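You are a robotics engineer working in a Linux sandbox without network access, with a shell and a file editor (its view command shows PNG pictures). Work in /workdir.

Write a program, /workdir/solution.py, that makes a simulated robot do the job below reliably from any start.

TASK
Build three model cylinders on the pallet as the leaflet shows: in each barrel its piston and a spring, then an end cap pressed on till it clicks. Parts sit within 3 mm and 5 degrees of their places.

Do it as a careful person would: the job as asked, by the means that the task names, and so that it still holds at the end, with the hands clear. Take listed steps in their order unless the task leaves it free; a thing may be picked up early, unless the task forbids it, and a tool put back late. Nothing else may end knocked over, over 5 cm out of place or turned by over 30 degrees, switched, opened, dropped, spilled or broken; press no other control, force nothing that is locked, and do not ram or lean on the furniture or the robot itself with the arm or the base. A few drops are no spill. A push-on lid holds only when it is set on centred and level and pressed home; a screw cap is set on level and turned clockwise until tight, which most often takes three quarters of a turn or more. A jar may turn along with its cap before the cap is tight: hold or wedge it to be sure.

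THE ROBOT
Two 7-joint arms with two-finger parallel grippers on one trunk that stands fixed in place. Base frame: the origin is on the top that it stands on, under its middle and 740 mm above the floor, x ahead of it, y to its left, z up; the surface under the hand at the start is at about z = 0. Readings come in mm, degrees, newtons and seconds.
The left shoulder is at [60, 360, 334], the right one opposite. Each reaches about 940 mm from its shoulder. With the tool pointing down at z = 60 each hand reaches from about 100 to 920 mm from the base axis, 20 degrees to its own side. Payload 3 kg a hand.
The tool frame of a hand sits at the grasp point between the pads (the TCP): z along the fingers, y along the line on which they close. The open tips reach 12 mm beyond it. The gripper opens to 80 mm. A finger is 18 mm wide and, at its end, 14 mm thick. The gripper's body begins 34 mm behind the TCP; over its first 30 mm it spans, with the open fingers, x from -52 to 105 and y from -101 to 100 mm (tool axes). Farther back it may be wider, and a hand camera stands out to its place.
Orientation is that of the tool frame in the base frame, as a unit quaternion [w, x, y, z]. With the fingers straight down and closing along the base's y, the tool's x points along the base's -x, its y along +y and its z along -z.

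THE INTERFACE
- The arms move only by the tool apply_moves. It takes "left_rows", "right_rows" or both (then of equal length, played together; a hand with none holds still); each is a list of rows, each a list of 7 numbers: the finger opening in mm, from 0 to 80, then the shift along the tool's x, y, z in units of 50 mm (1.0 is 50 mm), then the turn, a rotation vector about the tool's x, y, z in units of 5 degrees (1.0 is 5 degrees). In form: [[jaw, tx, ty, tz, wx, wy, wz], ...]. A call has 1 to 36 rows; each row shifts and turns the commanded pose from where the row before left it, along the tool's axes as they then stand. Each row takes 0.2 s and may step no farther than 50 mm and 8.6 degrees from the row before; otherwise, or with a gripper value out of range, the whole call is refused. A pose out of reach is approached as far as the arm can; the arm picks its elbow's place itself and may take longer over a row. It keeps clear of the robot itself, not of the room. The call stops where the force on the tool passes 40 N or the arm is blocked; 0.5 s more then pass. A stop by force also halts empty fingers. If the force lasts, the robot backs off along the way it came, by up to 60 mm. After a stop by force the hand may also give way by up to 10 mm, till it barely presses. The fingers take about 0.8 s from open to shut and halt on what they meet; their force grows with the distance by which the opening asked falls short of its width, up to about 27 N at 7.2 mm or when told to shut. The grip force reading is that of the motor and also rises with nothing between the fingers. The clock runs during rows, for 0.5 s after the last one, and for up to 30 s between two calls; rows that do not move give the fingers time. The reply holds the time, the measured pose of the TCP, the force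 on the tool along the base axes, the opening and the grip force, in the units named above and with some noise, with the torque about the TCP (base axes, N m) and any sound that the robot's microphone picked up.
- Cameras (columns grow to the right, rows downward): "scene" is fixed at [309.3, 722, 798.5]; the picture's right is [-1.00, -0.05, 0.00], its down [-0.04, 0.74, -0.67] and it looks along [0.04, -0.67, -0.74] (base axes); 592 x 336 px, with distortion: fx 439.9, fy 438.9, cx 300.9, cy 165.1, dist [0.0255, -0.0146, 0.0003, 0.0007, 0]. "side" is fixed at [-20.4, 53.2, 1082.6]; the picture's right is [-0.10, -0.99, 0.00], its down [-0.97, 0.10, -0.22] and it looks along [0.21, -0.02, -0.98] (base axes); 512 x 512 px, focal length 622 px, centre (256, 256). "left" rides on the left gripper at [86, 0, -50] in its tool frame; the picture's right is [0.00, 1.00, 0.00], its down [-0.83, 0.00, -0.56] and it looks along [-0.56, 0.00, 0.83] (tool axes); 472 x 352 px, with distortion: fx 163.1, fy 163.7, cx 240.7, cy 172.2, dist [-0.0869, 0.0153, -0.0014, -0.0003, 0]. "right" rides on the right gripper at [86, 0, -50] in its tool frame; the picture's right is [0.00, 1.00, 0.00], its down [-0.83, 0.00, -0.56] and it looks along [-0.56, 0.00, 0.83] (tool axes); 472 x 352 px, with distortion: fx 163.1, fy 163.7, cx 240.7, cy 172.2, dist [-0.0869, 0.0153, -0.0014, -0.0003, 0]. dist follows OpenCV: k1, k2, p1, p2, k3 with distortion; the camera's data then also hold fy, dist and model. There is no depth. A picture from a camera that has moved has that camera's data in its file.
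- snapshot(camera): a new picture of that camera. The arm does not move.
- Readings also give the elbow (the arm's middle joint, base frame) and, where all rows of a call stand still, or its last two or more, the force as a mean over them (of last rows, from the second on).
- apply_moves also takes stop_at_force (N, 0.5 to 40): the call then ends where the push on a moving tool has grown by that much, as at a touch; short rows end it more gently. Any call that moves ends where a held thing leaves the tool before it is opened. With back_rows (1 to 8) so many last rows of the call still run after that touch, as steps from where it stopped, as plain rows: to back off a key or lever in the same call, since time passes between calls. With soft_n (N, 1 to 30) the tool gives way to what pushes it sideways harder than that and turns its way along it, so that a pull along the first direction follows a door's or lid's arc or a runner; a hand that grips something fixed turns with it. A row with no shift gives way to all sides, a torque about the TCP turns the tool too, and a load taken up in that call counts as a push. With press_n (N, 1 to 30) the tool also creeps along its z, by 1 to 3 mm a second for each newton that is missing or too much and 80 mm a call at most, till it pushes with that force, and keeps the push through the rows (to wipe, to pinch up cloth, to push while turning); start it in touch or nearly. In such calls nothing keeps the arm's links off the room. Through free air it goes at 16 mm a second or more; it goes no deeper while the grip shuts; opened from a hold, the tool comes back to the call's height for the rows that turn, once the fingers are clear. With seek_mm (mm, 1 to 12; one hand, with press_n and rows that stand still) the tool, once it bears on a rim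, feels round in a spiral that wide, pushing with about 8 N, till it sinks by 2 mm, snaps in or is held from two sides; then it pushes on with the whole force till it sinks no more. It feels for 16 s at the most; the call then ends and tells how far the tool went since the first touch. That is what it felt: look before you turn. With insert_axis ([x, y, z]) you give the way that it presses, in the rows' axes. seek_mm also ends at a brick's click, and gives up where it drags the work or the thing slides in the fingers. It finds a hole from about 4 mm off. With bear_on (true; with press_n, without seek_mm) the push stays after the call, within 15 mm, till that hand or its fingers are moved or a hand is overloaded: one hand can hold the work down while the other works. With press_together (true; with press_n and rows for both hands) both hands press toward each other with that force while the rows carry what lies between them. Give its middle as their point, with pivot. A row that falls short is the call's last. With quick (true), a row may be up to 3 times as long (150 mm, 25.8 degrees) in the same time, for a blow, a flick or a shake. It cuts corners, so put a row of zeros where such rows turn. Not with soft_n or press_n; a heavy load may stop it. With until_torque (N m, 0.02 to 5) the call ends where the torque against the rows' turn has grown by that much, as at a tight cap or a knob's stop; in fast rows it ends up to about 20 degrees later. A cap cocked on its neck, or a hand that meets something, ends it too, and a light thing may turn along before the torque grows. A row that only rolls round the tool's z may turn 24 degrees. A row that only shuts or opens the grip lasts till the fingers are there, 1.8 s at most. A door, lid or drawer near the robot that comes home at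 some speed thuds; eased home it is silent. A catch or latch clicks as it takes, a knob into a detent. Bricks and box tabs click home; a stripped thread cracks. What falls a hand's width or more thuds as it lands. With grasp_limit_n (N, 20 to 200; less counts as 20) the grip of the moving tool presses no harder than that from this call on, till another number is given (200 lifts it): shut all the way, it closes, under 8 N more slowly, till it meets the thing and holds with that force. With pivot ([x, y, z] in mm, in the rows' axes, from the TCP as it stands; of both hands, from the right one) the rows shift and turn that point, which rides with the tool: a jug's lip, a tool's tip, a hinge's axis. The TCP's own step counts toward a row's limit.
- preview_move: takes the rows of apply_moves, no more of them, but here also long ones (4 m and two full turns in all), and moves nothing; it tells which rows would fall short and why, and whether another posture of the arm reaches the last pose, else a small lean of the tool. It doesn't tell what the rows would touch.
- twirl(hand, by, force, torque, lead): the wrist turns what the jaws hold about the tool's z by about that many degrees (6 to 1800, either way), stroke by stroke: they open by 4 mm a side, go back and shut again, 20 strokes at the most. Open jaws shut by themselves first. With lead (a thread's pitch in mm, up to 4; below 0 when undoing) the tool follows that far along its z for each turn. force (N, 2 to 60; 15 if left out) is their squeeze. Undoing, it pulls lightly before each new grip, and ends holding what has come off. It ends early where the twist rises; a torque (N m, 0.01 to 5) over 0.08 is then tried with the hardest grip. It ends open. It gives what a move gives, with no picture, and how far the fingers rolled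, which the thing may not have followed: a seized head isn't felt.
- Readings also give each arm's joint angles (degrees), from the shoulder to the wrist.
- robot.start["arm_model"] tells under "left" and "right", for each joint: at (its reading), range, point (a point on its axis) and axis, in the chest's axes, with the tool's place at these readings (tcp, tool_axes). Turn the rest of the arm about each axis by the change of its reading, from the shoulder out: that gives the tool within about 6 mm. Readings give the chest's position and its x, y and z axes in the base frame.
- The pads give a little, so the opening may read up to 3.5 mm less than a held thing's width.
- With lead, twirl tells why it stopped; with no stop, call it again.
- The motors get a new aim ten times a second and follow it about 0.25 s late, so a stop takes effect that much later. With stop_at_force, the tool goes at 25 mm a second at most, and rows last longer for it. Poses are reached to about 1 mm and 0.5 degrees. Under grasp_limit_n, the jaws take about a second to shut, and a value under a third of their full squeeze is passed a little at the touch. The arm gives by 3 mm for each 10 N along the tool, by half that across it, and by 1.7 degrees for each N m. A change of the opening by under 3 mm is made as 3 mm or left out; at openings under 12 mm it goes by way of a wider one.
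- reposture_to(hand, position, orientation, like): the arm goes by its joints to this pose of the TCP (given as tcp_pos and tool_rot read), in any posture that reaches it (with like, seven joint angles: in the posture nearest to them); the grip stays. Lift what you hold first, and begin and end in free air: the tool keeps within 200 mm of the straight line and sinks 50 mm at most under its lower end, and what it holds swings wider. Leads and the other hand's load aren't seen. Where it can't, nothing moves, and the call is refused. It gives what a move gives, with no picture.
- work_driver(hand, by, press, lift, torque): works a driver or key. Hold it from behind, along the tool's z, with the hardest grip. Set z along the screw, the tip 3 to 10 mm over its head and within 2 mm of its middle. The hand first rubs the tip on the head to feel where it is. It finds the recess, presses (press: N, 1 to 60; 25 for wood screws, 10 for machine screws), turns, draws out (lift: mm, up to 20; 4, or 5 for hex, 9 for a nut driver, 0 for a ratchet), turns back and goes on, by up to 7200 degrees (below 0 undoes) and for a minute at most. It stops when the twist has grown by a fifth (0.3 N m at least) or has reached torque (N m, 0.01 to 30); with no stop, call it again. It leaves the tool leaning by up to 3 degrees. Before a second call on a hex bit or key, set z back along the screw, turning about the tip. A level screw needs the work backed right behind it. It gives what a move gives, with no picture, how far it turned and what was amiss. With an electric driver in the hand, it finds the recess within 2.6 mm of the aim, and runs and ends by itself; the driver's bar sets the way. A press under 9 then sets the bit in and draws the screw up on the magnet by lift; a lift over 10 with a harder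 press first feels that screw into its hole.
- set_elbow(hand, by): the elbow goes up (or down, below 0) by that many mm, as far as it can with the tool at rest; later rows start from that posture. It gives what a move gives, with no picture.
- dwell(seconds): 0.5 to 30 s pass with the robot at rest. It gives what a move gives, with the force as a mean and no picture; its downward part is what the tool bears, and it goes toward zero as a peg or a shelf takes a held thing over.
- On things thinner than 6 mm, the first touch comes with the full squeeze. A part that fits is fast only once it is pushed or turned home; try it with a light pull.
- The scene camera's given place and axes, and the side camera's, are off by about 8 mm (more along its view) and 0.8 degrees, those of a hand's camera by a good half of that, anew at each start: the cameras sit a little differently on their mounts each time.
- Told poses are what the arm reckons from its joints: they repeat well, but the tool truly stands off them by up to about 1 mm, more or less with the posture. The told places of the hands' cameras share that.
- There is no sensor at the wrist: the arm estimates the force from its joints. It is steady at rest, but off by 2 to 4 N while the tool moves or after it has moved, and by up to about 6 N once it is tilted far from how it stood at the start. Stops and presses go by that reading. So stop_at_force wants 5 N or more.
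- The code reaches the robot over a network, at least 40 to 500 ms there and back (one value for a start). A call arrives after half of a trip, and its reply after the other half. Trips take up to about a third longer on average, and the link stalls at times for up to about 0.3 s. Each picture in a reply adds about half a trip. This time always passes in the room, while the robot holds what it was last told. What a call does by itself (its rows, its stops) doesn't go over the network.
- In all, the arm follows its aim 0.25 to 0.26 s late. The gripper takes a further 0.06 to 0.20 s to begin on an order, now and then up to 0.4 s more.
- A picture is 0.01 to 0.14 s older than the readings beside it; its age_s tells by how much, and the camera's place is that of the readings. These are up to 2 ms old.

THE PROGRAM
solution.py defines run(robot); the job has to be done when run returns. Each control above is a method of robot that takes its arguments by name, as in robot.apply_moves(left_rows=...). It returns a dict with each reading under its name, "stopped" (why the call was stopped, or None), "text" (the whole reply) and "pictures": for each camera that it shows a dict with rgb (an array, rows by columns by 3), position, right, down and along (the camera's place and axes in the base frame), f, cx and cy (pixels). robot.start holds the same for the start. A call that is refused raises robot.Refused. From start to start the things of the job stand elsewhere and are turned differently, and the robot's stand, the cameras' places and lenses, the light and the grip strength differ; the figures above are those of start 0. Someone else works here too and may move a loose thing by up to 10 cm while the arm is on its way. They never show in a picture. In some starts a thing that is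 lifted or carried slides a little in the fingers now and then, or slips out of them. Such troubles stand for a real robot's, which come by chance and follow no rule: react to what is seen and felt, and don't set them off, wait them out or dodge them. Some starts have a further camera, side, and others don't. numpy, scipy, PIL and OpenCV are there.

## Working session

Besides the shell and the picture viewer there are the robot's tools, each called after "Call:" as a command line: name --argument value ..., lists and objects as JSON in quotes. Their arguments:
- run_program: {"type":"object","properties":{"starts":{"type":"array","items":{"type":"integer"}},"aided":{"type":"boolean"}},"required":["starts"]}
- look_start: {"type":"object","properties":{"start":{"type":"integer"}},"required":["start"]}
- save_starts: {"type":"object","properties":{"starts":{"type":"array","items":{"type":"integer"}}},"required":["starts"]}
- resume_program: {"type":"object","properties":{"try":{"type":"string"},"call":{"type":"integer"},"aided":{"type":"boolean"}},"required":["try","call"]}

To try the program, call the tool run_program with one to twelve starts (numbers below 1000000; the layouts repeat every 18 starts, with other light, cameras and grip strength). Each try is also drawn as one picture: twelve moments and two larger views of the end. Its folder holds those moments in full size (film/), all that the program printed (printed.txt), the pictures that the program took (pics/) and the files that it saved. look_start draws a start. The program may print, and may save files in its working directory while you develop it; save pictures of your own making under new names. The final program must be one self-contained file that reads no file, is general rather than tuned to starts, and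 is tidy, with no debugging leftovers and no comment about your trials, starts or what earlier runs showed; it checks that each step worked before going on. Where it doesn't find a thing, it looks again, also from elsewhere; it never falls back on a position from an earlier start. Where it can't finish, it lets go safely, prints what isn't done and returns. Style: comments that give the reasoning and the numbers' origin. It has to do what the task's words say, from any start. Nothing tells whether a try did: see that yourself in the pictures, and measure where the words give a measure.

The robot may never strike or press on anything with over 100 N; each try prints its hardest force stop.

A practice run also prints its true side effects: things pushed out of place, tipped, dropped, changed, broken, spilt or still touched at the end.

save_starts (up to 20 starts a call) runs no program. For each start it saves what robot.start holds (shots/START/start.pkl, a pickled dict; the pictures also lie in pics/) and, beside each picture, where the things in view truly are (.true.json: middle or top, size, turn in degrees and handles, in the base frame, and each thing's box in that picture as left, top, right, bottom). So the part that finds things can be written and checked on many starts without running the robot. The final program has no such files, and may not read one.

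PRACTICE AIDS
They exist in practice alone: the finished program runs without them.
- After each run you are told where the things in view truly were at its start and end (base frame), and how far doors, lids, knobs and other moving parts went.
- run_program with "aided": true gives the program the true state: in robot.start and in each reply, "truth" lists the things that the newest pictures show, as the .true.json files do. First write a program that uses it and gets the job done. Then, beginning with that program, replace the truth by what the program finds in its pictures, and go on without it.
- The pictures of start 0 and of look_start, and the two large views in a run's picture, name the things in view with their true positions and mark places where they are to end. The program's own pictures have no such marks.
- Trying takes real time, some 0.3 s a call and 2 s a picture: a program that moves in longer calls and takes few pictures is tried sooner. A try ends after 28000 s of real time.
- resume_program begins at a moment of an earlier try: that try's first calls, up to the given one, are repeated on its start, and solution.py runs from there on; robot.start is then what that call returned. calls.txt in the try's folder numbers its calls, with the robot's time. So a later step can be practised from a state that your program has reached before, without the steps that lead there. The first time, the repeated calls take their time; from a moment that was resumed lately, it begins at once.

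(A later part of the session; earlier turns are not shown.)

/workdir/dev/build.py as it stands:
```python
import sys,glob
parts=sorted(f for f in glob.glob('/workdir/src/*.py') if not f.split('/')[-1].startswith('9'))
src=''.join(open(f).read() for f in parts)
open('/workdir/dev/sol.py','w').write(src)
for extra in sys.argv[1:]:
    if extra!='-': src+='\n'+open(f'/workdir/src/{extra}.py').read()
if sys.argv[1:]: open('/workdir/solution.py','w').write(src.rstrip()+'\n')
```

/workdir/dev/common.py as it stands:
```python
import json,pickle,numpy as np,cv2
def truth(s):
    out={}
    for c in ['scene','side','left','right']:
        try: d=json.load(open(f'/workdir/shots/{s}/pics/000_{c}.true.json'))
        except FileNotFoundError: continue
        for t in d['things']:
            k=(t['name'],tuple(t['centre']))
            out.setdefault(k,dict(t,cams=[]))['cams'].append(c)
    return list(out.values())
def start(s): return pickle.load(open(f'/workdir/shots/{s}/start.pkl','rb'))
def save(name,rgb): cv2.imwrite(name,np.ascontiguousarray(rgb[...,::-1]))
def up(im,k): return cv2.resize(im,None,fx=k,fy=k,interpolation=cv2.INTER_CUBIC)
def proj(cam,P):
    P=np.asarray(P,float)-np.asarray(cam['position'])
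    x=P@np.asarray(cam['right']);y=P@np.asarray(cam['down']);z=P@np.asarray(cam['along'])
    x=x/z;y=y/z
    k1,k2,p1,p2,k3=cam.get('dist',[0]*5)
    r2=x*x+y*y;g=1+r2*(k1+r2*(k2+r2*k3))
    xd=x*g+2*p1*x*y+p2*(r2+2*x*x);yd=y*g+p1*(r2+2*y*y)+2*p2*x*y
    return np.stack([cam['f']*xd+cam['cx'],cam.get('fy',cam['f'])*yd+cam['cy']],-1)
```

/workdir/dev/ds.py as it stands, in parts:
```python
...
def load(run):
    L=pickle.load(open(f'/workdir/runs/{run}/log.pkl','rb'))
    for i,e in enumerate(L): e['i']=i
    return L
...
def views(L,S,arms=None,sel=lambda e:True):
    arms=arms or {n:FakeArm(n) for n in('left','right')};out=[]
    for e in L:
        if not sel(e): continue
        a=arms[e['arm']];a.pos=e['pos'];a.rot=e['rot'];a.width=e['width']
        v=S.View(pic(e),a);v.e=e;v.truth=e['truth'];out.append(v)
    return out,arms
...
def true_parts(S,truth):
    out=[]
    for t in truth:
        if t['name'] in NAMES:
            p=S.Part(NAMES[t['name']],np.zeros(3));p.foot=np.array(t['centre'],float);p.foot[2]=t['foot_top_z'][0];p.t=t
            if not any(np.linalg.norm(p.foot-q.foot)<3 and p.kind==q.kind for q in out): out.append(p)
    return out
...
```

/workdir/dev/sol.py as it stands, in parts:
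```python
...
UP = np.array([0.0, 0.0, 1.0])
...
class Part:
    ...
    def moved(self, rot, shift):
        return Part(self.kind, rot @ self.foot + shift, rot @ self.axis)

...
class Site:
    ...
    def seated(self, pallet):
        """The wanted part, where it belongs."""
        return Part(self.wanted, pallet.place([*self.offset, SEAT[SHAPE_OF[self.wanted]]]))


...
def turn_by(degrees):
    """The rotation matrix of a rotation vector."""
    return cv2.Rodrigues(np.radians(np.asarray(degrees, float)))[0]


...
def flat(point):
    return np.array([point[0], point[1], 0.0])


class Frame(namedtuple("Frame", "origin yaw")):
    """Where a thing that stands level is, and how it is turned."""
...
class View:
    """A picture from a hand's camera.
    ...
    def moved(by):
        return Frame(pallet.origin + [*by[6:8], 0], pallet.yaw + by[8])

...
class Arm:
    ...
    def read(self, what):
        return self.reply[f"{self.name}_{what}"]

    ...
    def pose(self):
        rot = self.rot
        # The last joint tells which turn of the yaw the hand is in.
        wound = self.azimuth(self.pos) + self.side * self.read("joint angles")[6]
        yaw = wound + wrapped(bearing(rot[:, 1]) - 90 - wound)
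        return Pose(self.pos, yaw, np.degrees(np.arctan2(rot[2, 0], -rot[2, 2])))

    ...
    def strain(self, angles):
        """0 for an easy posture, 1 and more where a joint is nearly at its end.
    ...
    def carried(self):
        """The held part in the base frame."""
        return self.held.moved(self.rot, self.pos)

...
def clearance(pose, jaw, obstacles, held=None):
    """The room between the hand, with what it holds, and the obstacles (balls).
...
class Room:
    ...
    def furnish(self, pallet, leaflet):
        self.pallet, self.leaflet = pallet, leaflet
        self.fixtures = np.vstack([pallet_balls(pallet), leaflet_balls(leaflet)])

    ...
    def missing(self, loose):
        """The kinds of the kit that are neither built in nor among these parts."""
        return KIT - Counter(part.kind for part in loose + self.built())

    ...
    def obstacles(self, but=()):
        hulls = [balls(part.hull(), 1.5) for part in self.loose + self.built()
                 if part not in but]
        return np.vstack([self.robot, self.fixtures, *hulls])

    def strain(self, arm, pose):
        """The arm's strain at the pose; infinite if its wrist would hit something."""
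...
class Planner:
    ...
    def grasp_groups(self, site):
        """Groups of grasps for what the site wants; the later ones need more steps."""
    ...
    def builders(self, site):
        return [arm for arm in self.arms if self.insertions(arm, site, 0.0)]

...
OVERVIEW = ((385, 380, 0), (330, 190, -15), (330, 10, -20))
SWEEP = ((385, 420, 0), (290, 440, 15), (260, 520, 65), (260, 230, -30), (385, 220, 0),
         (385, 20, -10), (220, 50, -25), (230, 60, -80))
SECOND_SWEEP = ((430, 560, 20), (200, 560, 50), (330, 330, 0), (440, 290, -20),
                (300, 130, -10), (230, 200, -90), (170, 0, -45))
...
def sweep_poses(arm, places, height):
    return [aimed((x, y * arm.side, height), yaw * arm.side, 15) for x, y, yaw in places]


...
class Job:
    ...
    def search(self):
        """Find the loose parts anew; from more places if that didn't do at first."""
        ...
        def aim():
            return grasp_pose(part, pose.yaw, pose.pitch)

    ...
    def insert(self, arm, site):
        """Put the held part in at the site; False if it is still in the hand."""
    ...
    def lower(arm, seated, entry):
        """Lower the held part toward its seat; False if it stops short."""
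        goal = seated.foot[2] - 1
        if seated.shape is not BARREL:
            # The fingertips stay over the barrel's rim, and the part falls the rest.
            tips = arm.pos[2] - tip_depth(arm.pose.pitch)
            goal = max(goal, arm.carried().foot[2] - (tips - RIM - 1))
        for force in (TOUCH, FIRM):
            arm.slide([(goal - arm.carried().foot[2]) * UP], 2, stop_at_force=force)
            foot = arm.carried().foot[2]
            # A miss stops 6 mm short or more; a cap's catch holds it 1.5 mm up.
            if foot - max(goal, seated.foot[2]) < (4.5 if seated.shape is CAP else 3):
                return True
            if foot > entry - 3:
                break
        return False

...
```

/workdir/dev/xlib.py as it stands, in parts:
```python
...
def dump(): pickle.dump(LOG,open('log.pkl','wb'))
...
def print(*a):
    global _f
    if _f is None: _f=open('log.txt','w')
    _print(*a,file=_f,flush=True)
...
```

```bash
cd /workdir && python3 - <<'E'
def sub(p,a,b):
    s=open(p).read(); assert a in s,(p,a); open(p,'w').write(s.replace(a,b))
sub('src/50_job.py',"if foot > entry - 3:","if foot > entry - 5:")
E
rm src/91_aided.py; cat > src/90_log.py <<'E'
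# ---- practice only: logging
import pickle, sys, time, traceback
np.set_printoptions(suppress=True, precision=1, linewidth=200)
LOG = []; _F = []; NCALL = [0]; TRUTH = [None]
NAMES = {'red cylinder barrel': 'red barrel', 'black cylinder barrel': 'black barrel', 'silver cylinder barrel': 'silver barrel', 'brass rod piston': 'brass piston', 'nylon rod piston': 'nylon piston', 'return spring': 'spring', 'cylinder end cap': 'cap'}
def note(*a):
    if not _F: _F.append(open('log.txt', 'w'))
    print(f'[{NCALL[0]}]', *[round(float(x), 2) if isinstance(x, float) else x for x in a], file=_F[0], flush=True)
def nearest(part, truth):
    T = [t for t in truth or [] if NAMES.get(t['name']) == part.kind]
    if not T: return 'no truth'
    t = min(T, key=lambda t: np.linalg.norm(part.middle - t['centre']))
    return f"err {part.middle - t['centre']} tilt {t['tilt']}"
class Spy:
    def __init__(s, robot): s._r = robot; s.start = robot.start; s.Refused = robot.Refused; s.truth = robot.start.get('truth')
    def __getattr__(s, name):
        f = getattr(s._r, name)
        def call(**kw):
            try: r = f(**kw)
            except s.Refused as e: note('EVENT refused', name, e); raise
            NCALL[0] += 1
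            if name == 'snapshot': s.truth = TRUTH[0] = r.get('truth')
            if name == 'preview_move':
                if 'fall short' in r['text']: note('  preview', r['text'][:150])
            elif name != 'snapshot':
                h = kw.get('hand') or ('left' if 'left_rows' in kw else 'right')
                heard = [l for l in r['text'].split('\n') if l.startswith('heard')]
                note('  ', name[:5], h[0], len(kw.get(h + '_rows', [])), r[h + '_tcp_pos'], 'F', r[h + '_force'], 'w', r[h + '_grip_width'], 'q', [int(q) for q in r[h + '_joint angles']], 't', r['time'], (r['stopped'] or '')[:110], heard or '')
                if heard and 'snap' not in heard[0] or r['stopped'] and 'as much as was asked' not in r['stopped']: note('EVENT', (r['stopped'] or '')[:90], heard)
                if name == 'reposture_to': note('EVENT reposture')
            return r
        return call
_vinit = View.__init__
def vinit(v, picture, arm):
    _vinit(v, picture, arm); v.truth = arm.robot.truth
    f = sys._getframe(2); tag = f.f_code.co_name
    if tag in ('pictures', '<listcomp>'): tag = f.f_back.f_code.co_name
    pic = dict(picture); pic['rgb'] = cv2.imencode('.png', np.ascontiguousarray(pic['rgb'][..., ::-1]))[1]
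    held = arm.held and (arm.held.kind, arm.held.foot, arm.held.axis)
    part = f.f_locals.get('part'); site = f.f_locals.get('site')
    LOG.append(dict(tag=tag, call=NCALL[0], arm=arm.name, pic=pic, pos=arm.pos, rot=arm.rot, width=arm.read('grip_width'), truth=v.truth, held=held, fix=arm.lens_fix.copy(),
                    part=part and (part.kind, part.foot.copy(), part.axis.copy()), site=site and (site.offset, [(p.kind, p.foot.copy()) for p in site.parts])))
    v.index = len(LOG) - 1
    note('   look', v.index, tag)
View.__init__ = vinit
def wrap(owner, name, before=None, after=None):
    f = owner[name] if isinstance(owner, dict) else getattr(owner, name)
    static = not isinstance(owner, dict) and isinstance(owner.__dict__[name], staticmethod)
    def g(*a):
        if before: before(*a)
        r = f(*a)
        if after: after(r, *a)
        return r
    if isinstance(owner, dict): owner[name] = g
    else: setattr(owner, name, staticmethod(g) if static else g)
G = globals()
def found(r, views, room):
    truth = [t for v in views for t in v.truth or []]
    errs = [(round(float(min([np.linalg.norm(p.middle - t['centre']) for t in truth if NAMES.get(t['name']) == p.kind], default=99)), 1), p.kind) for p in r]
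    note('STEP found', len(r), 'views', views[0].index, views[-1].index, 'worst', sorted(errs)[-1:], 'missing', dict(room.missing(r)), 'strays', [(p.kind, p.middle, p.axis) for p in r if not p.standing or p.lowest > 5])
wrap(G, 'find_parts', after=found)
wrap(G, 'fit_camera', after=lambda r, v, p: note('STEP camera', len(v), r[0], r[1].origin, 'share', float(r[2])))
wrap(G, 'find_leaflet', after=lambda r, v: note('STEP leaflet', r and (r.origin, round(float(r.yaw), 1))))
wrap(G, 'sight_part', after=lambda r, v, p: note(*(('  sight', p.kind, r.foot, 'moved', r.foot - p.foot, nearest(r, v[-1].truth)) if r else ('EVENT unseen', p.kind, p.middle, nearest(p, v[-1].truth)))))
def held_after(r, v, h):
    note('EVENT slid' if abs(r.foot[2] - h.foot[2]) > 1 or r.axis @ h.axis < 0.999 else '  held', h.kind, r.foot - h.foot, r.axis, nearest(r.moved(v.tool_rot, v.tool_pos), v.truth))
wrap(G, 'sight_held', after=held_after)
_bs = best_shift; SCORE = [0]
def best_shift(*a):
    r = _bs(*a); SCORE[0] = float(r[0]); return r
wrap(G, 'shows_seated', after=lambda r, v, p: note('STEP seated' if r else 'EVENT not seated', p.kind, SCORE[0], nearest(p, v.truth)))
wrap(Job, 'pick', before=lambda j, a, p, pose: note('STEP pick', p.kind, p.middle, p.axis if not p.standing else '', a.name, int(pose.yaw), pose.pitch))
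wrap(Job, 'put_down', before=lambda j, a, s: note('STEP put_down', a.held.kind, float(a.upright_pitch)), after=lambda r, j, a, s: note('STEP put at', j.room.loose[-1].middle, j.room.loose[-1].axis, int(j.aim[1].yaw), float(j.aim[1].pitch)))
wrap(Job, 'lower', after=lambda r, a, s, e: note('  lowered' if r else 'EVENT missed', s.kind, a.carried().foot))
wrap(Job, 'press_cap', after=lambda r, j, s: note('STEP clicked' if s.clicked else 'EVENT no click'))
wrap(Job, 'seek_dropped', before=lambda j, s: note('EVENT lost', s.wanted))
def recover_note(p):
    if sys.exc_info()[0] not in (None, Lost): note('EVENT hindered', [f'{f.name}:{f.lineno}' for f in traceback.extract_tb(sys.exc_info()[2]) if f.name != 'g'])
    else: note('EVENT recover')
wrap(Pilot, 'recover', before=recover_note)
_run = run
def run(robot):
    t = time.time()
    try: _run(Spy(robot))
    except Exception:
        note('EVENT crash', traceback.format_exc()); print(traceback.format_exc()[-600:])
    finally:
        pickle.dump(LOG, open('log.pkl', 'wb')); note('STEP real', time.time() - t, 'cpu', time.process_time())
E
cat > dev/E <<'E'
#!/bin/bash
# E run-glob [pattern] [width]
for r in /workdir/runs/$1; do echo "== $(basename $r)"; grep -E "${2:-EVENT}" $r/log.txt | sed 's/STEP //; s/np.float64//g; s/array//g; s/  */ /g; s/\[ /[/g' | cut -c1-${3:-170}; done
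E
chmod +x dev/E; cat > dev/plan_test.py <<'E'
import sys,time;sys.path.insert(0,'/workdir/dev')
from ds import *
from sol import *
import sol as S
PAL={0:(290,30),1:(240,80),2:(290,30),6:(240,-20),7:(290,30),10:(290,30),13:(290,-20),16:(290,-20),9:(290,130),11:(290,130),14:(290,130)}
def setup(s):
    class R: start=start(s)
    j=Job(R);T=truth(s)
    pal=Frame(np.array([*PAL.get(s,(290,30)),0.]),0.)
    l=[t for t in T if t['name']=='leaflet'][0];yaw=l.get('yaw',l.get('turn'))+90
    j.room.furnish(pal,Frame(flat(l['centre'])-turn_by(UP*yaw)@[97,0,0],yaw));j.room.loose=true_parts(S,T)
    for a in j.arms: a.pallet=pal
    return j
if __name__=='__main__':
  for s in map(int,sys.argv[1:]):
    j=setup(s);t=time.time();out=[]
    if s==0:
        for a in j.arms:
            for nm,P,h in(('ov',OVERVIEW,360),('sw',SWEEP,290),('sw',SWEEP,240),('sw2',SECOND_SWEEP,290),('sw2',SECOND_SWEEP,240)):
                print(a.name,nm,h,[(round(j.room.strain(a,p),1),round(clearance(p,80,j.room.obstacles()))) for p in sweep_poses(a,P,h)])
    for layer in range(4):
        for site in j.room.sites:
            for k,gs in enumerate(j.planner.grasp_groups(site)):
                if gs: break
            if not gs: out.append('NONE '+site.wanted)
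            else:
                g=gs[0];j.room.loose.remove(g.part)
                out.append(f"{''.join(b.name[0] for b in j.planner.builders(site))}:{g.arm.name[0]}{g.pose.yaw:.0f}"+(f'/{g.pose.pitch}' if g.pose.pitch else '')+(f'RELAY{g.part.foot[:2]}' if k>4 else ''))
            site.parts.append(site.seated(j.room.pallet))
    print(s,' '.join(out),round(time.time()-t,1))
E
python3 dev/build.py 90_log; cd dev; python3 plan_test.py 0 1 6 9 | sed 's/np.float64//g'
```

```text
left ov 360 [(0.0, 15), (0.0, 15), (0.0, 15)]
left sw 290 [(0.0, 15), (0.0, 15), (0.0, 15), (0.0, 15), (0.0, 15), (0.0, 15), (0.0, 15), (0.0, 15)]
left sw 240 [(0.0, 15), ((0.1), 15), ((0.0), 15), ((0.2), 15), (0.0, 15), (0.0, 15), (0.0, 15), (0.0, 15)]
left sw2 290 [(0.0, 15), (0.0, 15), (0.0, 15), (0.0, 15), (0.0, 15), ((0.4), 15), (0.0, 15)]
left sw2 240 [(0.0, 15), ((0.1), 15), (0.0, 15), (0.0, 15), (0.0, 15), ((0.7), 15), (0.0, 15)]
right ov 360 [(0.0, 15), (0.0, 15), (0.0, 15)]
right sw 290 [(0.0, 15), (0.0, 15), (0.0, 15), (0.0, 15), (0.0, 15), (0.0, 15), (0.0, 15), (0.0, 15)]
right sw 240 [(0.0, 15), ((0.1), 15), ((0.0), 15), ((0.2), 15), (0.0, 15), (0.0, 15), (0.0, 15), (0.0, 15)]
right sw2 290 [(0.0, 15), (0.0, 15), (0.0, 15), (0.0, 15), (0.0, 15), ((0.4), 15), (0.0, 15)]
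right sw2 240 [(0.0, 15), ((0.1), 15), (0.0, 15), (0.0, 15), (0.0, 15), ((0.7), 15), (0.0, 15)]
0 lr:r40 lr:l-50 lr:l-200 lr:l-60 lr:l-50 lr:r220 lr:r10 lr:r50 lr:l-10 lr:l-10 lr:r10 lr:r50 10.7
1 r:r50 lr:l-60 lr:l-90 r:r30 lr:l-170 lr:r90 r:r50 lr:l-140 lr:l20/15 r:r50 lr:l10/15 lr:l-60/53RELAY[104. -48.] 32.8
6 lr:r110 lr:l-190 lr:l0 lr:l-40 lr:l-20 lr:r40 lr:l-50 lr:r50 lr:l-10 lr:r40 lr:l-10 lr:l-40 13.5
9 r:r30 lr:r60 lr:l-50 r:r50 lr:r60/-15 lr:l-50 r:r0 lr:l10 lr:l-120/15 r:r50 lr:l-50 lr:l10/15 52.8
```

Call:
run_program --starts '[18,19,24]' --aided true

```text
start 18: the program ran to its end; ended at 823 s after 700 calls; force stops 0; side effects: none; picture: runs/017_start18/film.png
truly, at the start (base frame, mm): red cylinder barrel middle [352.0, 194.0, 16.0], turned -28.0 degrees; brass rod piston middle [152.0, 79.0, 22.0], turned -88.0 degrees; return spring middle [456.0, -8.0, 9.0], turned -105.0 degrees; black cylinder barrel middle [287.0, -225.0, 16.0], turned 101.0 degrees; nylon rod piston middle [233.0, -152.0, 22.0], turned 80.0 degrees; return spring middle [273.0, 263.0, 9.0], turned 6.0 degrees; silver cylinder barrel middle [130.0, -97.0, 16.0], turned 4.0 degrees; brass rod piston middle [147.0, -180.0, 22.0], turned 136.0 degrees; return spring middle [415.0, -90.0, 9.0], turned -43.0 degrees; cylinder end cap middle [423.0, 274.0, 6.0], turned -162.0 degrees; cylinder end cap middle [352.0, 331.0, 6.0], turned 85.0 degrees; cylinder end cap middle [411.0, -269.0, 6.0], turned -165.0 degrees; leaflet middle [593.0, 108.0, 133.0], turned -93.0 degrees
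truly, at the end (base frame, mm): red cylinder barrel middle [261.0, 83.0, 63.0], turned -23.0 degrees; brass rod piston middle [317.0, -25.0, 73.0], turned 77.0 degrees; return spring middle [317.0, -25.0, 68.0], turned -81.0 degrees; black cylinder barrel middle [260.0, -24.0, 63.0], turned 106.0 degrees; nylon rod piston middle [260.0, -24.0, 73.0], turned 88.0 degrees; return spring middle [260.0, -24.0, 68.0], turned -1.0 degrees; silver cylinder barrel middle [317.0, -24.0, 63.0], turned 157.0 degrees; brass rod piston middle [261.0, 83.0, 73.0], turned 151.0 degrees; return spring middle [260.0, 83.0, 68.0], turned -8.0 degrees; cylinder end cap middle [368.0, 156.0, 18.0], turned -110.0 degrees; cylinder end cap middle [260.0, -24.0, 83.0], turned 65.0 degrees; cylinder end cap middle [261.0, 83.0, 84.0], turned -129.0 degrees
Giving up on the cap for the silver barrel: all tries failed.
Not done: the cylinder with the silver barrel, from its cap on.

start 19: the program ran to its end; ended at 846 s after 631 calls; force stops 0; side effects: none; picture: runs/017_start19/film.png
truly, at the start (base frame, mm): red cylinder barrel middle [267.0, 322.0, 16.0], turned 79.0 degrees; brass rod piston middle [140.0, 212.0, 22.0], turned 147.0 degrees; return spring middle [373.0, 343.0, 9.0], turned -103.0 degrees; black cylinder barrel middle [90.0, -179.0, 16.0], turned -128.0 degrees; nylon rod piston middle [163.0, -48.0, 22.0], turned -31.0 degrees; return spring middle [276.0, 505.0, 9.0], turned -55.0 degrees; silver cylinder barrel middle [148.0, -111.0, 16.0], turned 3.0 degrees; brass rod piston middle [342.0, -117.0, 22.0], turned 173.0 degrees; return spring middle [172.0, -269.0, 9.0], turned -148.0 degrees; cylinder end cap middle [377.0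, 153.0, 6.0], turned 65.0 degrees; cylinder end cap middle [295.0, 438.0, 6.0], turned -4.0 degrees; cylinder end cap middle [104.0, -48.0, 6.0], turned 171.0 degrees; leaflet middle [560.0, 45.0, 133.0], turned -92.0 degrees
truly, at the end (base frame, mm): red cylinder barrel middle [212.0, 133.0, 63.0], turned 74.0 degrees; brass rod piston middle [270.0, 27.0, 73.0], turned 101.0 degrees; return spring middle [211.0, 134.0, 68.0], turned -114.0 degrees; black cylinder barrel middle [211.0, 27.0, 63.0], turned -114.0 degrees; nylon rod piston middle [212.0, 26.0, 73.0], turned 93.0 degrees; return spring middle [211.0, 27.0, 68.0], turned -121.0 degrees; silver cylinder barrel middle [269.0, 27.0, 63.0], turned 48.0 degrees; brass rod piston middle [212.0, 133.0, 73.0], turned -173.0 degrees; return spring middle [271.0, 26.0, 68.0], turned -23.0 degrees; cylinder end cap middle [212.0, 133.0, 83.0], turned 60.0 degrees; cylinder end cap middle [211.0, 27.0, 84.0], turned 79.0 degrees; cylinder end cap middle [104.0, -48.0, 6.0], turned 171.0 degrees
Giving up on the cap for the silver barrel: all tries failed.
Not done: the cylinder with the silver barrel, from its cap on.

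start 24: the program ran to its end; ended at 704 s after 565 calls; force stops 0; side effects: none; picture: runs/017_start24/film.png
truly, at the start (base frame, mm): red cylinder barrel middle [92.0, 159.0, 16.0], turned -40.0 degrees; brass rod piston middle [349.0, 236.0, 22.0], turned 142.0 degrees; return spring middle [362.0, 92.0, 9.0], turned -61.0 degrees; black cylinder barrel middle [129.0, -106.0, 16.0], turned 43.0 degrees; nylon rod piston middle [316.0, -152.0, 22.0], turned 12.0 degrees; return spring middle [289.0, 296.0, 9.0], turned -51.0 degrees; silver cylinder barrel middle [346.0, 1.0, 16.0], turned -149.0 degrees; brass rod piston middle [40.0, -166.0, 22.0], turned -153.0 degrees; return spring middle [235.0, -206.0, 9.0], turned 165.0 degrees; cylinder end cap middle [352.0, 156.0, 6.0], turned 23.0 degrees; cylinder end cap middle [405.0, 322.0, 6.0], turned 25.0 degrees; cylinder end cap middle [354.0, -245.0, 6.0], turned 70.0 degrees; leaflet middle [542.0, 34.0, 133.0], turned -82.0 degrees
truly, at the end (base frame, mm): red cylinder barrel middle [212.0, 33.0, 63.0], turned -105.0 degrees; brass rod piston middle [270.0, -73.0, 73.0], turned 147.0 degrees; return spring middle [269.0, -72.0, 68.0], turned -97.0 degrees; black cylinder barrel middle [212.0, -73.0, 63.0], turned -172.0 degrees; nylon rod piston middle [211.0, -73.0, 73.0], turned -14.0 degrees; return spring middle [212.0, 33.0, 68.0], turned -56.0 degrees; silver cylinder barrel middle [269.0, -73.0, 63.0], turned 165.0 degrees; brass rod piston middle [212.0, 33.0, 73.0], turned -158.0 degrees; return spring middle [211.0, -73.0, 68.0], turned 169.0 degrees; cylinder end cap middle [212.0, 33.0, 83.0], turned 29.0 degrees; cylinder end cap middle [212.0, -73.0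, 83.0], turned -15.0 degrees; cylinder end cap middle [354.0, -245.0, 6.0], turned 70.0 degrees
Giving up on the spring for the silver barrel: all tries failed.
Not done: the cylinder with the silver barrel, from its spring on.
```

```bash
cd /workdir && dev/E '017_start18' 'EVENT|STEP' 150
```

```text
== 017_start18
[27] leaflet (([498.8, 112.8, 0. ]), -3.0)
[48] camera 7 [-0.4 -3.6 1.4 -0.4 0. -0.4] [290.1 29.8 0. ] share 0.97
[73] camera 7 [0.4 -1.5 -5.5 0.3 0.3 -0.5] [289.8 31. 0. ] share 0.94
[73] leaflet (([496. , 115.8, 0. ]), -3.0)
[125] found 12 views 20 35 worst [(1.5, 'spring')] missing {} strays []
[126] pick red barrel [351.5 194.6 16. ] right 40 0
[149] seated red barrel 1.13 err [0.1 -1.1 0. ] tilt 0
[154] pick black barrel [287.7 -225.8 15.7] left -50 0
[181] seated black barrel 1.07 err [0.6 0.3 0. ] tilt 0
[182] pick silver barrel [130.7 -97.5 15.9] left -200 0
[205] seated silver barrel 0.78 err [0.6 1.5 0. ] tilt 0
[206] pick brass piston [148. -180.4 21.9] left -60 0
[229] seated brass piston 0.66 err [-0.8 1. 0. ] tilt 0
[230] pick nylon piston [233.3 -153.1 21.9] left -50 0
[257] seated nylon piston 0.92 err [0.6 1. 0. ] tilt 0
[262] pick brass piston [151.8 78.6 22. ] right 220 0
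[276] EVENT slid brass piston [-0. 0.3 1.6] [0. 0. -1.] err [0.7 -0.1 0.1] tilt 0
[285] seated brass piston 0.89 err [0.6 0.3 0. ] tilt 0
[286] pick spring [415.8 -90.3 8.4] right 10 0
[311] seated spring 0.83 err [0.4 -0.2 -0.5] tilt 0
[312] pick spring [272.3 262.6 8.6] right 50 0
[338] seated spring 0.86 err [-0.7 0.3 -0.5] tilt 0
[339] pick spring [457.1 -7.2 8.3] right 0 0
[364] seated spring 0.92 err [0.4 0.3 -0.5] tilt 0
[365] pick cap [411.3 -269.3 5.8] right 10 0
[392] seated cap 1.19 err [-0.8 -0.3 -1.5] tilt 0
[404] clicked
[409] pick cap [422.6 274.5 5.9] left -10 0
[419] EVENT stopped in row 3 (left hand): the held thing left the tool; the commanded pose is now the []
[419] EVENT lost cap
[419] EVENT recover
[474] found 2 views 99 114 worst [(1.5, 'cap')] missing {} strays []
[479] pick cap [425.4 275.4 6. ] left -10 0
[492] EVENT stopped in row 10 (left hand): the held thing left the tool; the commanded pose is now the ['heard: thud']
[492] EVENT lost cap
[492] EVENT recover
[547] found 2 views 118 133 worst [(1.2, 'cap')] missing {} strays [('cap', ([368.9, 156.7, 17.9]), ([-0.9, 0.3, 0. ]))]
[584] EVENT hindered ['attempt:1773', 'advance:1767', 'seek_dropped:1716', 'search:1525', 'in_turn:1263', 'use:1256', 'park:1250', 'follow:918']
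[588] pick cap [351.6 331.3 6.1] right 50 0
[613] seated cap 1.16 err [-0.8 -1. -1.5] tilt 0
[622] clicked
[622] EVENT recover
[625] EVENT recover
[628] EVENT recover
[631] EVENT recover
[634] EVENT recover
[637] EVENT recover
[640] EVENT recover
[643] EVENT recover
[646] EVENT recover
[649] EVENT recover
[652] EVENT recover
[655] EVENT recover
[658] EVENT recover
[661] EVENT recover
[664] EVENT recover
[667] EVENT recover
[670] EVENT recover
[673] EVENT recover
[676] EVENT recover
[679] EVENT recover
[682] EVENT recover
[685] EVENT recover
[688] EVENT recover
[691] EVENT recover
[697] EVENT hindered ['attempt:1773', 'park:1250', 'follow:918']
[700] real 1153.07 cpu 114.75
```

```bash
cd /workdir && dev/E '017_start19' 'EVENT|found|camera|leaflet|put at|real' 150;  dev/E '017_start24' 'EVENT|found|camera|leaflet|put at|real' 150
```

```text
== 017_start19
[27] leaflet (([466.4, 42.9, 0. ]), -3.0)
[48] camera 7 [4.8 -0.6 -1.7 0. 0.3 -0.6] [240. 79.4 0. ] share 0.96
[73] camera 7 [1.5 4.3 5.4 0.3 -0.2 -0. ] [240. 80.3 0. ] share 0.95
[73] leaflet (([462.5, 47.9, 0. ]), -2.0)
[125] found 12 views 20 35 worst [(1.5, 'black barrel')] missing {} strays []
[484] EVENT hindered ['attempt:1773', 'advance:1765', 'fetch:1549', 'use:1256', 'park:1250', 'follow:918']
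[490] EVENT hindered ['attempt:1773', 'advance:1765', 'fetch:1549', 'use:1256', 'park:1250', 'follow:918']
[496] EVENT hindered ['attempt:1773', 'advance:1765', 'fetch:1549', 'use:1256', 'park:1250', 'follow:918']
[502] EVENT hindered ['attempt:1773', 'advance:1765', 'fetch:1549', 'use:1256', 'park:1250', 'follow:918']
[508] EVENT hindered ['attempt:1773', 'advance:1765', 'fetch:1549', 'use:1256', 'park:1250', 'follow:918']
[514] EVENT hindered ['attempt:1773', 'advance:1765', 'fetch:1549', 'use:1256', 'park:1250', 'follow:918']
[520] EVENT hindered ['attempt:1773', 'advance:1765', 'fetch:1549', 'use:1256', 'park:1250', 'follow:918']
[526] EVENT hindered ['attempt:1773', 'advance:1765', 'fetch:1549', 'use:1256', 'park:1250', 'follow:918']
[532] EVENT hindered ['attempt:1773', 'advance:1765', 'fetch:1549', 'use:1256', 'park:1250', 'follow:918']
[538] EVENT hindered ['attempt:1773', 'advance:1765', 'fetch:1549', 'use:1256', 'park:1250', 'follow:918']
[544] EVENT hindered ['attempt:1773', 'advance:1765', 'fetch:1549', 'use:1256', 'park:1250', 'follow:918']
[550] EVENT hindered ['attempt:1773', 'advance:1765', 'fetch:1549', 'use:1256', 'park:1250', 'follow:918']
[556] EVENT hindered ['attempt:1773', 'advance:1765', 'fetch:1549', 'use:1256', 'park:1250', 'follow:918']
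[562] EVENT hindered ['attempt:1773', 'advance:1765', 'fetch:1549', 'use:1256', 'park:1250', 'follow:918']
[568] EVENT hindered ['attempt:1773', 'advance:1765', 'fetch:1549', 'use:1256', 'park:1250', 'follow:918']
[574] EVENT hindered ['attempt:1773', 'advance:1765', 'fetch:1549', 'use:1256', 'park:1250', 'follow:918']
[580] EVENT hindered ['attempt:1773', 'advance:1765', 'fetch:1549', 'use:1256', 'park:1250', 'follow:918']
[586] EVENT hindered ['attempt:1773', 'advance:1765', 'fetch:1549', 'use:1256', 'park:1250', 'follow:918']
[592] EVENT hindered ['attempt:1773', 'advance:1765', 'fetch:1549', 'use:1256', 'park:1250', 'follow:918']
[598] EVENT hindered ['attempt:1773', 'advance:1765', 'fetch:1549', 'use:1256', 'park:1250', 'follow:918']
[604] EVENT hindered ['attempt:1773', 'advance:1765', 'fetch:1549', 'use:1256', 'park:1250', 'follow:918']
[610] EVENT hindered ['attempt:1773', 'advance:1765', 'fetch:1549', 'use:1256', 'park:1250', 'follow:918']
[616] EVENT hindered ['attempt:1773', 'advance:1765', 'fetch:1549', 'use:1256', 'park:1250', 'follow:918']
[622] EVENT hindered ['attempt:1773', 'advance:1765', 'fetch:1549', 'use:1256', 'park:1250', 'follow:918']
[628] EVENT hindered ['attempt:1773', 'park:1250', 'follow:918']
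[631] real 1198.37 cpu 160.01
== 017_start24
[27] leaflet (([442.9, 21.8, 0. ]), 7.5)
[48] camera 7 [-1. 1.3 -2. -0.1 0.1 0.1] [240.1 -20. 0. ] share 0.94
[73] camera 7 [-3.7 1.1 -2.1 -0. 0.2 0.3] [239.6 -20.4 0. ] share 0.92
[73] leaflet (([445.3, 20.8, 0. ]), 7.5)
[125] found 12 views 20 35 worst [(1.2, 'spring')] missing {} strays []
[369] EVENT not seated spring 0.55 err [-0.4 -0.6 -0.5] tilt 0
[421] found 4 views 90 105 worst [(411.9, 'spring')] missing {} strays [('spring', ([41.5, -443.5, 8.4]), ([-0.2, -1. , 0. ]))]
[421] EVENT recover
[424] EVENT recover
[427] EVENT recover
[430] EVENT recover
[433] EVENT recover
[436] EVENT recover
[439] EVENT recover
[442] EVENT recover
[445] EVENT recover
[448] EVENT recover
[451] EVENT recover
[454] EVENT recover
[457] EVENT recover
[460] EVENT recover
[463] EVENT recover
[466] EVENT recover
[469] EVENT recover
[472] EVENT recover
[475] EVENT recover
[478] EVENT recover
[481] EVENT recover
[484] EVENT recover
[565] real 1016.94 cpu 89.18
```

```bash
cd /workdir && dev/L 017_start18 405 421 170; dev/L 017_start18 479 494 170; dev/L 017_start18 575 588 170; echo; dev/L 017_start19 470 490 170
```

```text
[406]  r 20 [440.7 -359.7 370.6] F [0.3 1.6 -1.4] w 46.0 q [51 -44 -42 141 -29 76 26] t 473.5  
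[407]  r 8 [287.4 -410.0 719.7] F [0.2 1.2 -1.7] w 46.0 q [39 -61 -9 111 -30 103 30] t 475.9  
[408]  l 9 [439.2 360.1 369.6] F [-0.6 0.1 1.6] w 20.0 q [0 -31 0 143 0 67 0] t 478.4  
[409] STEP pick cap [422.6 274.5   5.9]  left -10 0
[411]  l 12 [507.8 259.5 110.4] F [1.2 0.9 -0.2] w 49.9 q [5 9 7 145 -2 24 4] t 482.3  
[412]   sight cap [422.  273.9  -0.1] moved [-0.5 -0.5 -0. ] err [-1.  -0.1 -0.1] tilt 0
[414]  l 5 [421.8 274.4 31.7] F [-0.2 0.7 2.1] w 49.9 q [8 16 2 158 -8 5 9] t 484.2  
[415]   sight cap [422.2 274.8  -0.1] moved [ 0.2  0.8 -0. ] err [-0.8  0.8 -0.1] tilt 0
[416]  l 6 [422.6 275.0 14.9] F [0.5 1.0 1.7] w 49.9 q [9 20 1 157 -9 2 9] t 486.2  
[417]   sight cap [422.4 275.   -0. ] moved [0.2 0.2 0.1] err [-0.6  1.  -0. ] tilt 0
[418]  l 1 [422.5 275.0 14.8] F [0.5 1.0 1.7] w 35.4 q [9 20 1 157 -9 2 9] t 487.9  
[419]  l 3 [422.1 274.9 84.1] F [1.6 2.2 -0.7] w 0.0 q [5 4 6 160 -3 14 5] t 489.0 STOP 3: the held thing left the tool; the commanded pose is now the measured one 
[419] EVENT STOP 3: the held thing left the tool; the commanded pose is now the  []
[419] EVENT lost cap
[419] EVENT recover
[420]  l 4 [422.1 274.8 149.7] F [0.3 -0.4 -0.8] w 0.0 q [6 -8 7 161 2 27 1] t 490.4  
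[479] STEP pick cap [425.4 275.4   6. ]  left -10 0
[481]  l 12 [511.1 259.6 110.4] F [-0.7 -0.6 -0.7] w 49.9 q [6 10 5 144 -2 24 4] t 573.8  
[482]   sight cap [425.6 274.1  -0. ] moved [ 0.2 -1.2 -0. ] err [-0.4  0.1 -0. ] tilt 0
[484]  l 5 [424.5 274.2 32.2] F [-1.1 0.1 2.2] w 49.9 q [8 16 3 158 -5 5 7] t 575.7  
[485]   sight cap [426.  275.2   0. ] moved [0.4 1.  0. ] err [0.  1.2 0. ] tilt 0
[486]  l 6 [426.6 274.6 14.3] F [0.0 0.9 1.2] w 49.9 q [9 20 1 156 -6 2 7] t 577.7  
[487]   sight cap [426.1 275.5   0.1] moved [0.1 0.3 0. ] err [0.1 1.5 0.1] tilt 0
[488]  l 1 [426.6 274.6 14.3] F [0.0 1.0 1.1] w 34.7 q [9 20 1 156 -6 2 7] t 579.6  
[489]  l 3 [425.9 274.9 84.4] F [-1.4 2.4 -0.9] w 34.7 q [6 5 5 160 -2 15 4] t 580.8  
[492]  l 17 [417.1 95.4 150.1] F [0.9 2.1 -0.4] w 0.0 q [17 1 18 148 -1 29 17] t 583.6 STOP 10: the held thing left the tool; the commanded pose is now the measured one [
[492] EVENT STOP 10: the held thing left the tool; the commanded pose is now the ['heard: thud']
[492] EVENT lost cap
[492] EVENT recover
[493]  l 1 [417.1 95.3 150.0] F [0.9 1.9 -0.5] w 0.0 q [17 1 18 148 -1 29 17] t 584.3  
[577]  r 12 [319.3 56.9 177.6] F [-0.3 1.9 1.8] w 46.0 q [106 31 -56 113 28 82 -6] t 710.4  
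[580]  r 16 [324.7 18.9 173.4] F [-0.9 2.4 0.4] w 46.0 q [143 28 -86 141 42 44 43] t 714.4  
[583]  r 17 [440.2 -359.0 370.7] F [-1.2 3.0 -0.2] w 46.0 q [132 42 -140 142 26 74 -23] t 718.6  
[584]  r 8 [316.8 -400.6 662.0] F [-2.3 1.5 -1.7] w 46.0 q [97 68 -163 118 40 110 -44] t 720.8  
[584] EVENT hindered ['attempt:1773' 'advance:1767' 'seek_dropped:1716' 'search:1525' 'in_turn:1263' 'use:1256' 'park:1250' 'follow:918']
[585]  r 1 [316.5 -401.6 661.7] F [-1.6 1.1 -1.4] w 46.0 q [95 68 -163 117 41 112 -44] t 721.6  
[587]  r 13 [439.6 -360.8 369.9] F [-2.0 0.5 0.6] w 46.0 q [97 75 -124 138 53 100 -48] t 724.9  
[588] STEP pick cap [351.6 331.3   6.1]  right 50 0

[470]  r 3 [223.2 15.7 151.7] F [0.6 0.0 -2.0] w 46.4 q [-37 65 87 151 -71 53 -27] t 561.2  
[472]  r 3 [151.5 87.1 114.9] F [1.2 -0.8 -1.3] w 46.4 q [-6 57 80 139 -73 60 -9] t 562.5  
[473] STEP seated cap 1.16 err [ 1.  -1.2 -1.5] tilt 0
[476]  r 21 [211.9 26.8 96.6] F [-0.6 -0.6 0.4] w 46.4 q [-16 40 75 147 -66 42 84] t 567.8  
[477]  r 1 [212.0 26.7 96.7] F [-0.3 -0.6 0.0] w 34.7 q [-16 40 75 147 -66 42 84] t 568.8  
[478]  r 6 [211.7 27.2 95.7] F [0.9 -0.4 25.6] w 34.6 q [-16 40 75 147 -67 42 84] t 570.5  
[479]  r 5 [211.7 27.7 96.0] F [-0.3 -1.4 3.1] w 34.6 q [-16 40 75 147 -66 42 84] t 572.2  
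[480]  r 1 [211.8 27.3 95.0] F [-0.3 0.6 -0.3] w 45.6 q [-16 40 74 147 -66 42 84] t 573.1  
[481]  r 4 [212.3 27.1 155.6] F [0.9 -0.5 0.2] w 45.6 q [-28 40 91 148 -57 49 78] t 574.5  
[481] STEP clicked
[483]  r 20 [439.5 -359.1 371.4] F [-0.6 0.6 -0.8] w 45.6 q [-102 68 125 138 -49 94 44] t 582.9  
[484]  r 8 [316.1 -400.8 656.4] F [0.1 1.1 0.8] w 45.6 q [-113 68 163 118 -41 112 46] t 585.1  
[484] EVENT hindered ['attempt:1773' 'advance:1765' 'fetch:1549' 'use:1256' 'park:1250' 'follow:918']
[485]  r 1 [316.4 -400.8 656.5] F [-0.4 0.9 0.3] w 45.6 q [-112 68 163 118 -42 112 47] t 585.9  
[487]  r 12 [439.3 -361.1 369.1] F [-0.5 0.2 -0.3] w 45.6 q [-101 70 125 138 -51 96 46] t 589.0  
[489]  r 1 [440.2 -359.7 370.9] F [-1.2 0.6 -1.1] w 45.6 q [-100 70 125 138 -50 96 46] t 593.7  
[490]  r 8 [316.1 -401.7 657.2] F [-0.9 -0.1 0.8] w 45.6 q [-108 70 163 118 -44 115 49] t 595.7  
[490] EVENT hindered ['attempt:1773' 'advance:1765' 'fetch:1549' 'use:1256' 'park:1250' 'follow:918']
```

```bash
cd /workdir && dev/L 017_start19 425 470 130 | grep -v "sight\|held"; echo; dev/L 017_start18 548 583 130
```

```text
[427]  r 9 [271.6 193.1 150.8] F [1.7 -0.4 0.0] w 34.6 q [63 21 5 118 -2 40 25] t 506.2  
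[430]  r 4 [210.9 132.9 120.6] F [-0.2 -1.8 0.3] w 34.6 q [65 15 7 134 -3 30 30] t 507.9  
[432]  r 3 [211.9 133.7 115.7] F [-0.1 -0.9 1.2] w 34.6 q [65 16 7 134 -3 30 30] t 509.4  
[433]  r 4 [211.4 133.4 115.7] F [0.0 -1.0 0.3] w 34.6 q [65 16 7 134 -4 30 30] t 510.8  
[434]  r 12 [210.9 133.4 93.1] F [0.2 -1.2 2.9] w 34.6 q [65 19 6 133 -4 27 31] t 513.8  
[434]   lowered cap [211.7 133.3  78. ]
[435]  r 1 [211.0 133.5 92.1] F [0.3 -0.3 0.4] w 45.6 q [65 19 6 133 -5 27 31] t 514.8  
[436]  r 4 [210.9 132.7 152.2] F [0.9 -0.9 -1.8] w 45.6 q [64 11 8 134 -2 35 29] t 516.2  
[438]  r 3 [273.7 194.6 114.6] F [-0.5 -1.1 -1.2] w 45.6 q [64 26 4 117 -2 36 25] t 517.5  
[439] STEP seated cap 1.07 err [ 0.  -0.9 -1.5] tilt 0
[442]  r 4 [211.2 133.0 97.7] F [0.6 -1.2 0.4] w 45.6 q [66 18 5 134 -4 27 30] t 519.3  
[443]  r 3 [212.1 133.3 96.5] F [1.5 -1.2 0.3] w 45.6 q [66 18 5 134 -4 27 30] t 520.5  
[444]  r 1 [212.1 133.2 96.5] F [1.5 -1.3 0.4] w 34.4 q [66 18 5 134 -4 27 30] t 522.2  
[445]  r 6 [211.9 133.0 94.8] F [1.0 -1.4 18.1] w 34.4 q [66 18 5 134 -4 26 30] t 524.0  ['heard: snap']
[446]  r 5 [211.8 132.9 95.1] F [1.4 -0.8 1.7] w 34.4 q [66 18 6 134 -4 27 30] t 525.6  
[447]  r 1 [211.8 132.9 95.1] F [1.9 -0.8 1.0] w 46.4 q [66 18 6 134 -4 27 30] t 526.8  
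[448]  r 3 [211.2 132.0 154.4] F [1.0 -0.5 -0.5] w 46.4 q [65 10 7 134 -2 35 29] t 528.0  
[448] STEP clicked
[449] STEP pick cap [295.8 437.4   6.1]  right 50 -15
[451]  r 15 [285.2 423.0 85.9] F [-0.1 0.8 1.6] w 50.4 q [66 62 14 62 -25 44 38] t 540.3  
[454]  r 3 [291.8 433.0 34.3] F [-0.2 -0.7 -0.5] w 50.4 q [67 72 13 50 -25 45 36] t 541.9  
[456]  r 6 [294.6 436.7 16.8] F [1.5 -0.7 1.5] w 50.4 q [55 86 51 41 -68 57 43] t 544.9  
[458]  r 1 [295.0 436.7 16.8] F [1.6 -0.6 1.6] w 35.4 q [55 86 51 41 -68 57 43] t 546.8  
[459]  r 3 [283.1 422.0 84.2] F [0.3 -1.1 -1.1] w 35.4 q [45 75 55 59 -70 58 50] t 548.0  
[462]  r 19 [150.2 87.7 151.9] F [0.4 0.6 -1.0] w 35.4 q [-9 56 86 139 -68 63 -11] t 552.8  
[465]  r 4 [212.8 27.3 121.6] F [1.9 -0.7 0.6] w 35.4 q [-32 65 81 149 -76 51 -24] t 554.6  
[467]  r 3 [212.8 26.8 117.6] F [1.1 -0.2 -0.6] w 35.4 q [-31 65 81 149 -77 50 -24] t 556.0  
[468]  r 12 [212.7 26.8 94.4] F [-0.3 -1.4 2.4] w 35.4 q [-29 65 76 148 -81 48 -22] t 559.0  
[468]   lowered cap [211.8  26.7  77.9]
[469]  r 1 [212.6 26.7 93.4] F [-0.2 -1.0 -0.7] w 46.4 q [-29 65 76 148 -81 48 -22] t 560.0  ['heard: snap']
[470]  r 3 [223.2 15.7 151.7] F [0.6 0.0 -2.0] w 46.4 q [-37 65 87 151 -71 53 -27] t 561.2  

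[549]  r 24 [494.5 -585.0 191.5] F [-0.2 1.9 -0.4] w 46.0 q [41 26 -71 125 25 63 -25] t 681.2  
[552]  r 12 [245.4 -612.5 195.6] F [0.7 2.2 0.9] w 46.0 q [70 35 -120 157 31 62 -28] t 684.5  
[555]  r 16 [400.1 -329.9 195.4] F [-0.4 -0.6 -0.2] w 46.0 q [114 42 -107 151 42 69 -29] t 688.6  
[558]  r 4 [506.0 -266.0 193.9] F [-0.5 0.8 1.0] w 46.0 q [94 35 -85 131 34 66 -34] t 690.2  
[561]  r 12 [369.1 -117.4 195.6] F [1.2 -0.8 0.5] w 46.0 q [133 40 -99 143 47 71 -10] t 693.5  
[563]   preview right: row 6 7 8 (row 6: the arm would meet the robot's body; short by 10.0 mm and 6.0 degrees; another posture of
[565]  r 18 [230.3 -130.4 195.0] F [1.2 1.1 1.0] w 46.0 q [104 -38 -50 163 -39 65 -1] t 698.9  
[568]  r 12 [219.3 49.8 194.8] F [-0.6 -1.1 0.4] w 46.0 q [127 2 -60 137 9 56 15] t 702.1  
[571]  r 12 [282.9 65.5 173.0] F [-2.4 0.2 -1.8] w 46.0 q [120 6 -57 140 9 35 -45] t 705.3  
[574]  r 5 [298.1 66.6 168.5] F [-1.5 1.0 2.0] w 46.0 q [113 29 -54 117 15 73 -27] t 707.1  
[577]  r 12 [319.3 56.9 177.6] F [-0.3 1.9 1.8] w 46.0 q [106 31 -56 113 28 82 -6] t 710.4  
[580]  r 16 [324.7 18.9 173.4] F [-0.9 2.4 0.4] w 46.0 q [143 28 -86 141 42 44 43] t 714.4  
[583]  r 17 [440.2 -359.0 370.7] F [-1.2 3.0 -0.2] w 46.0 q [132 42 -140 142 26 74 -23] t 718.6  
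```

```bash
cd /workdir && python3 - <<'E'
import re,glob,numpy as np
for r in sorted(glob.glob('runs/01[27]_start*')):
    Q=[]
    for l in open(r+'/log.txt'):
        m=re.search(r'^\[(\d+)\].*apply (\w) .* q \[([^\]]*)\]',l)
        if m: Q.append((int(m[1]),m[2],[int(x) for x in m[3].split(',')]))
    a=np.array([q[2][2] for q in Q]);print(r,np.percentile(abs(a),[50,90,99,100]),[(q[0],q[1]) for q in Q if abs(q[2][2])>45][:3])
E
python3 - <<'E'
import pickle
s=pickle.load(open('/workdir/shots/0/start.pkl','rb'));print(s['arm_model']['left']);print(s.keys())
E
```

```text
runs/012_start1 [12.   24.   40.88 68.  ] [(354, 'r'), (356, 'r')]
runs/012_start10 [15.  31.  42.4 48. ] [(170, 'r'), (239, 'r')]
runs/012_start11 [11.5  31.   43.98 49.  ] [(190, 'r'), (192, 'r')]
runs/012_start13 [18. 75. 75. 76.] [(206, 'r'), (207, 'r'), (208, 'r')]
runs/012_start2 [21. 58. 65. 65.] [(457, 'r'), (459, 'r'), (461, 'r')]
runs/012_start3 [12.   17.1  23.02 30.  ] []
runs/012_start4 [12.   24.   40.22 49.  ] [(363, 'l'), (365, 'l')]
runs/012_start5 [13.   20.   24.67 26.  ] []
runs/012_start6 [ 42.   110.   135.34 140.  ] [(144, 'l'), (146, 'l'), (147, 'l')]
runs/012_start7 [16.   25.   42.86 47.  ] [(441, 'r'), (443, 'r')]
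runs/012_start8 [16.   22.   25.81 26.  ] []
runs/012_start9 [14.   27.   33.61 36.  ] []
runs/017_start18 [ 25.   138.   154.03 163.  ] [(375, 'r'), (452, 'r'), (455, 'r')]
runs/017_start19 [ 25. 163. 163. 163.] [(456, 'r'), (458, 'r'), (459, 'r')]
runs/017_start24 [16.   48.   65.18 69.  ] [(222, 'l'), (225, 'l'), (227, 'l')]
{'at': [0.71, -4.49, 0.27, 128.48, 0.02, 56.0, 0.95], 'range': [[-164.0, 164.0], [-99.0, 99.0], [-164.0, 164.0], [6.0, 174.0], [-164.0, 164.0], [-33.0, 179.0], [-209.0, 119.0]], 'point': [[60.0, 360.0, 0.0], [60.0, 360.0, 0.0], [35.3, 360.3, 315.1], [117.5, 358.9, 321.5], [481.9, 352.7, 175.2], [481.9, 352.7, 175.2], [569.9, 351.2, 68.2]], 'axis': [[0.0, 0.0, -1.0], [0.0124, 0.9999, 0.0], [0.0783, -0.001, -0.9969], [0.0171, 0.9999, 0.0004], [-0.829, 0.014, 0.5591], [0.0169, 0.9999, 0.0001], [0.0, -0.0001, 1.0]], 'slides': [False, False, False, False, False, False, False], 'tcp': [569.9, 351.2, -31.8], 'tool_axes': [[-1.0, 0.0003, 0.0], [0.0003, 1.0, 0.0001], [0.0, 0.0001, -1.0]]}
dict_keys(['stopped', 'text', 'time', 'left_tcp_pos', 'left_tool_rot', 'left_force', 'left_moment', 'left_grip_width', 'left_gripper_force', 'left_joint angles', 'left_elbow', 'right_tcp_pos', 'right_tool_rot', 'right_force', 'right_moment', 'right_grip_width', 'right_gripper_force', 'right_joint angles', 'right_elbow', 'chest position', 'chest axes', 'pictures', 'arm_model'])
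```

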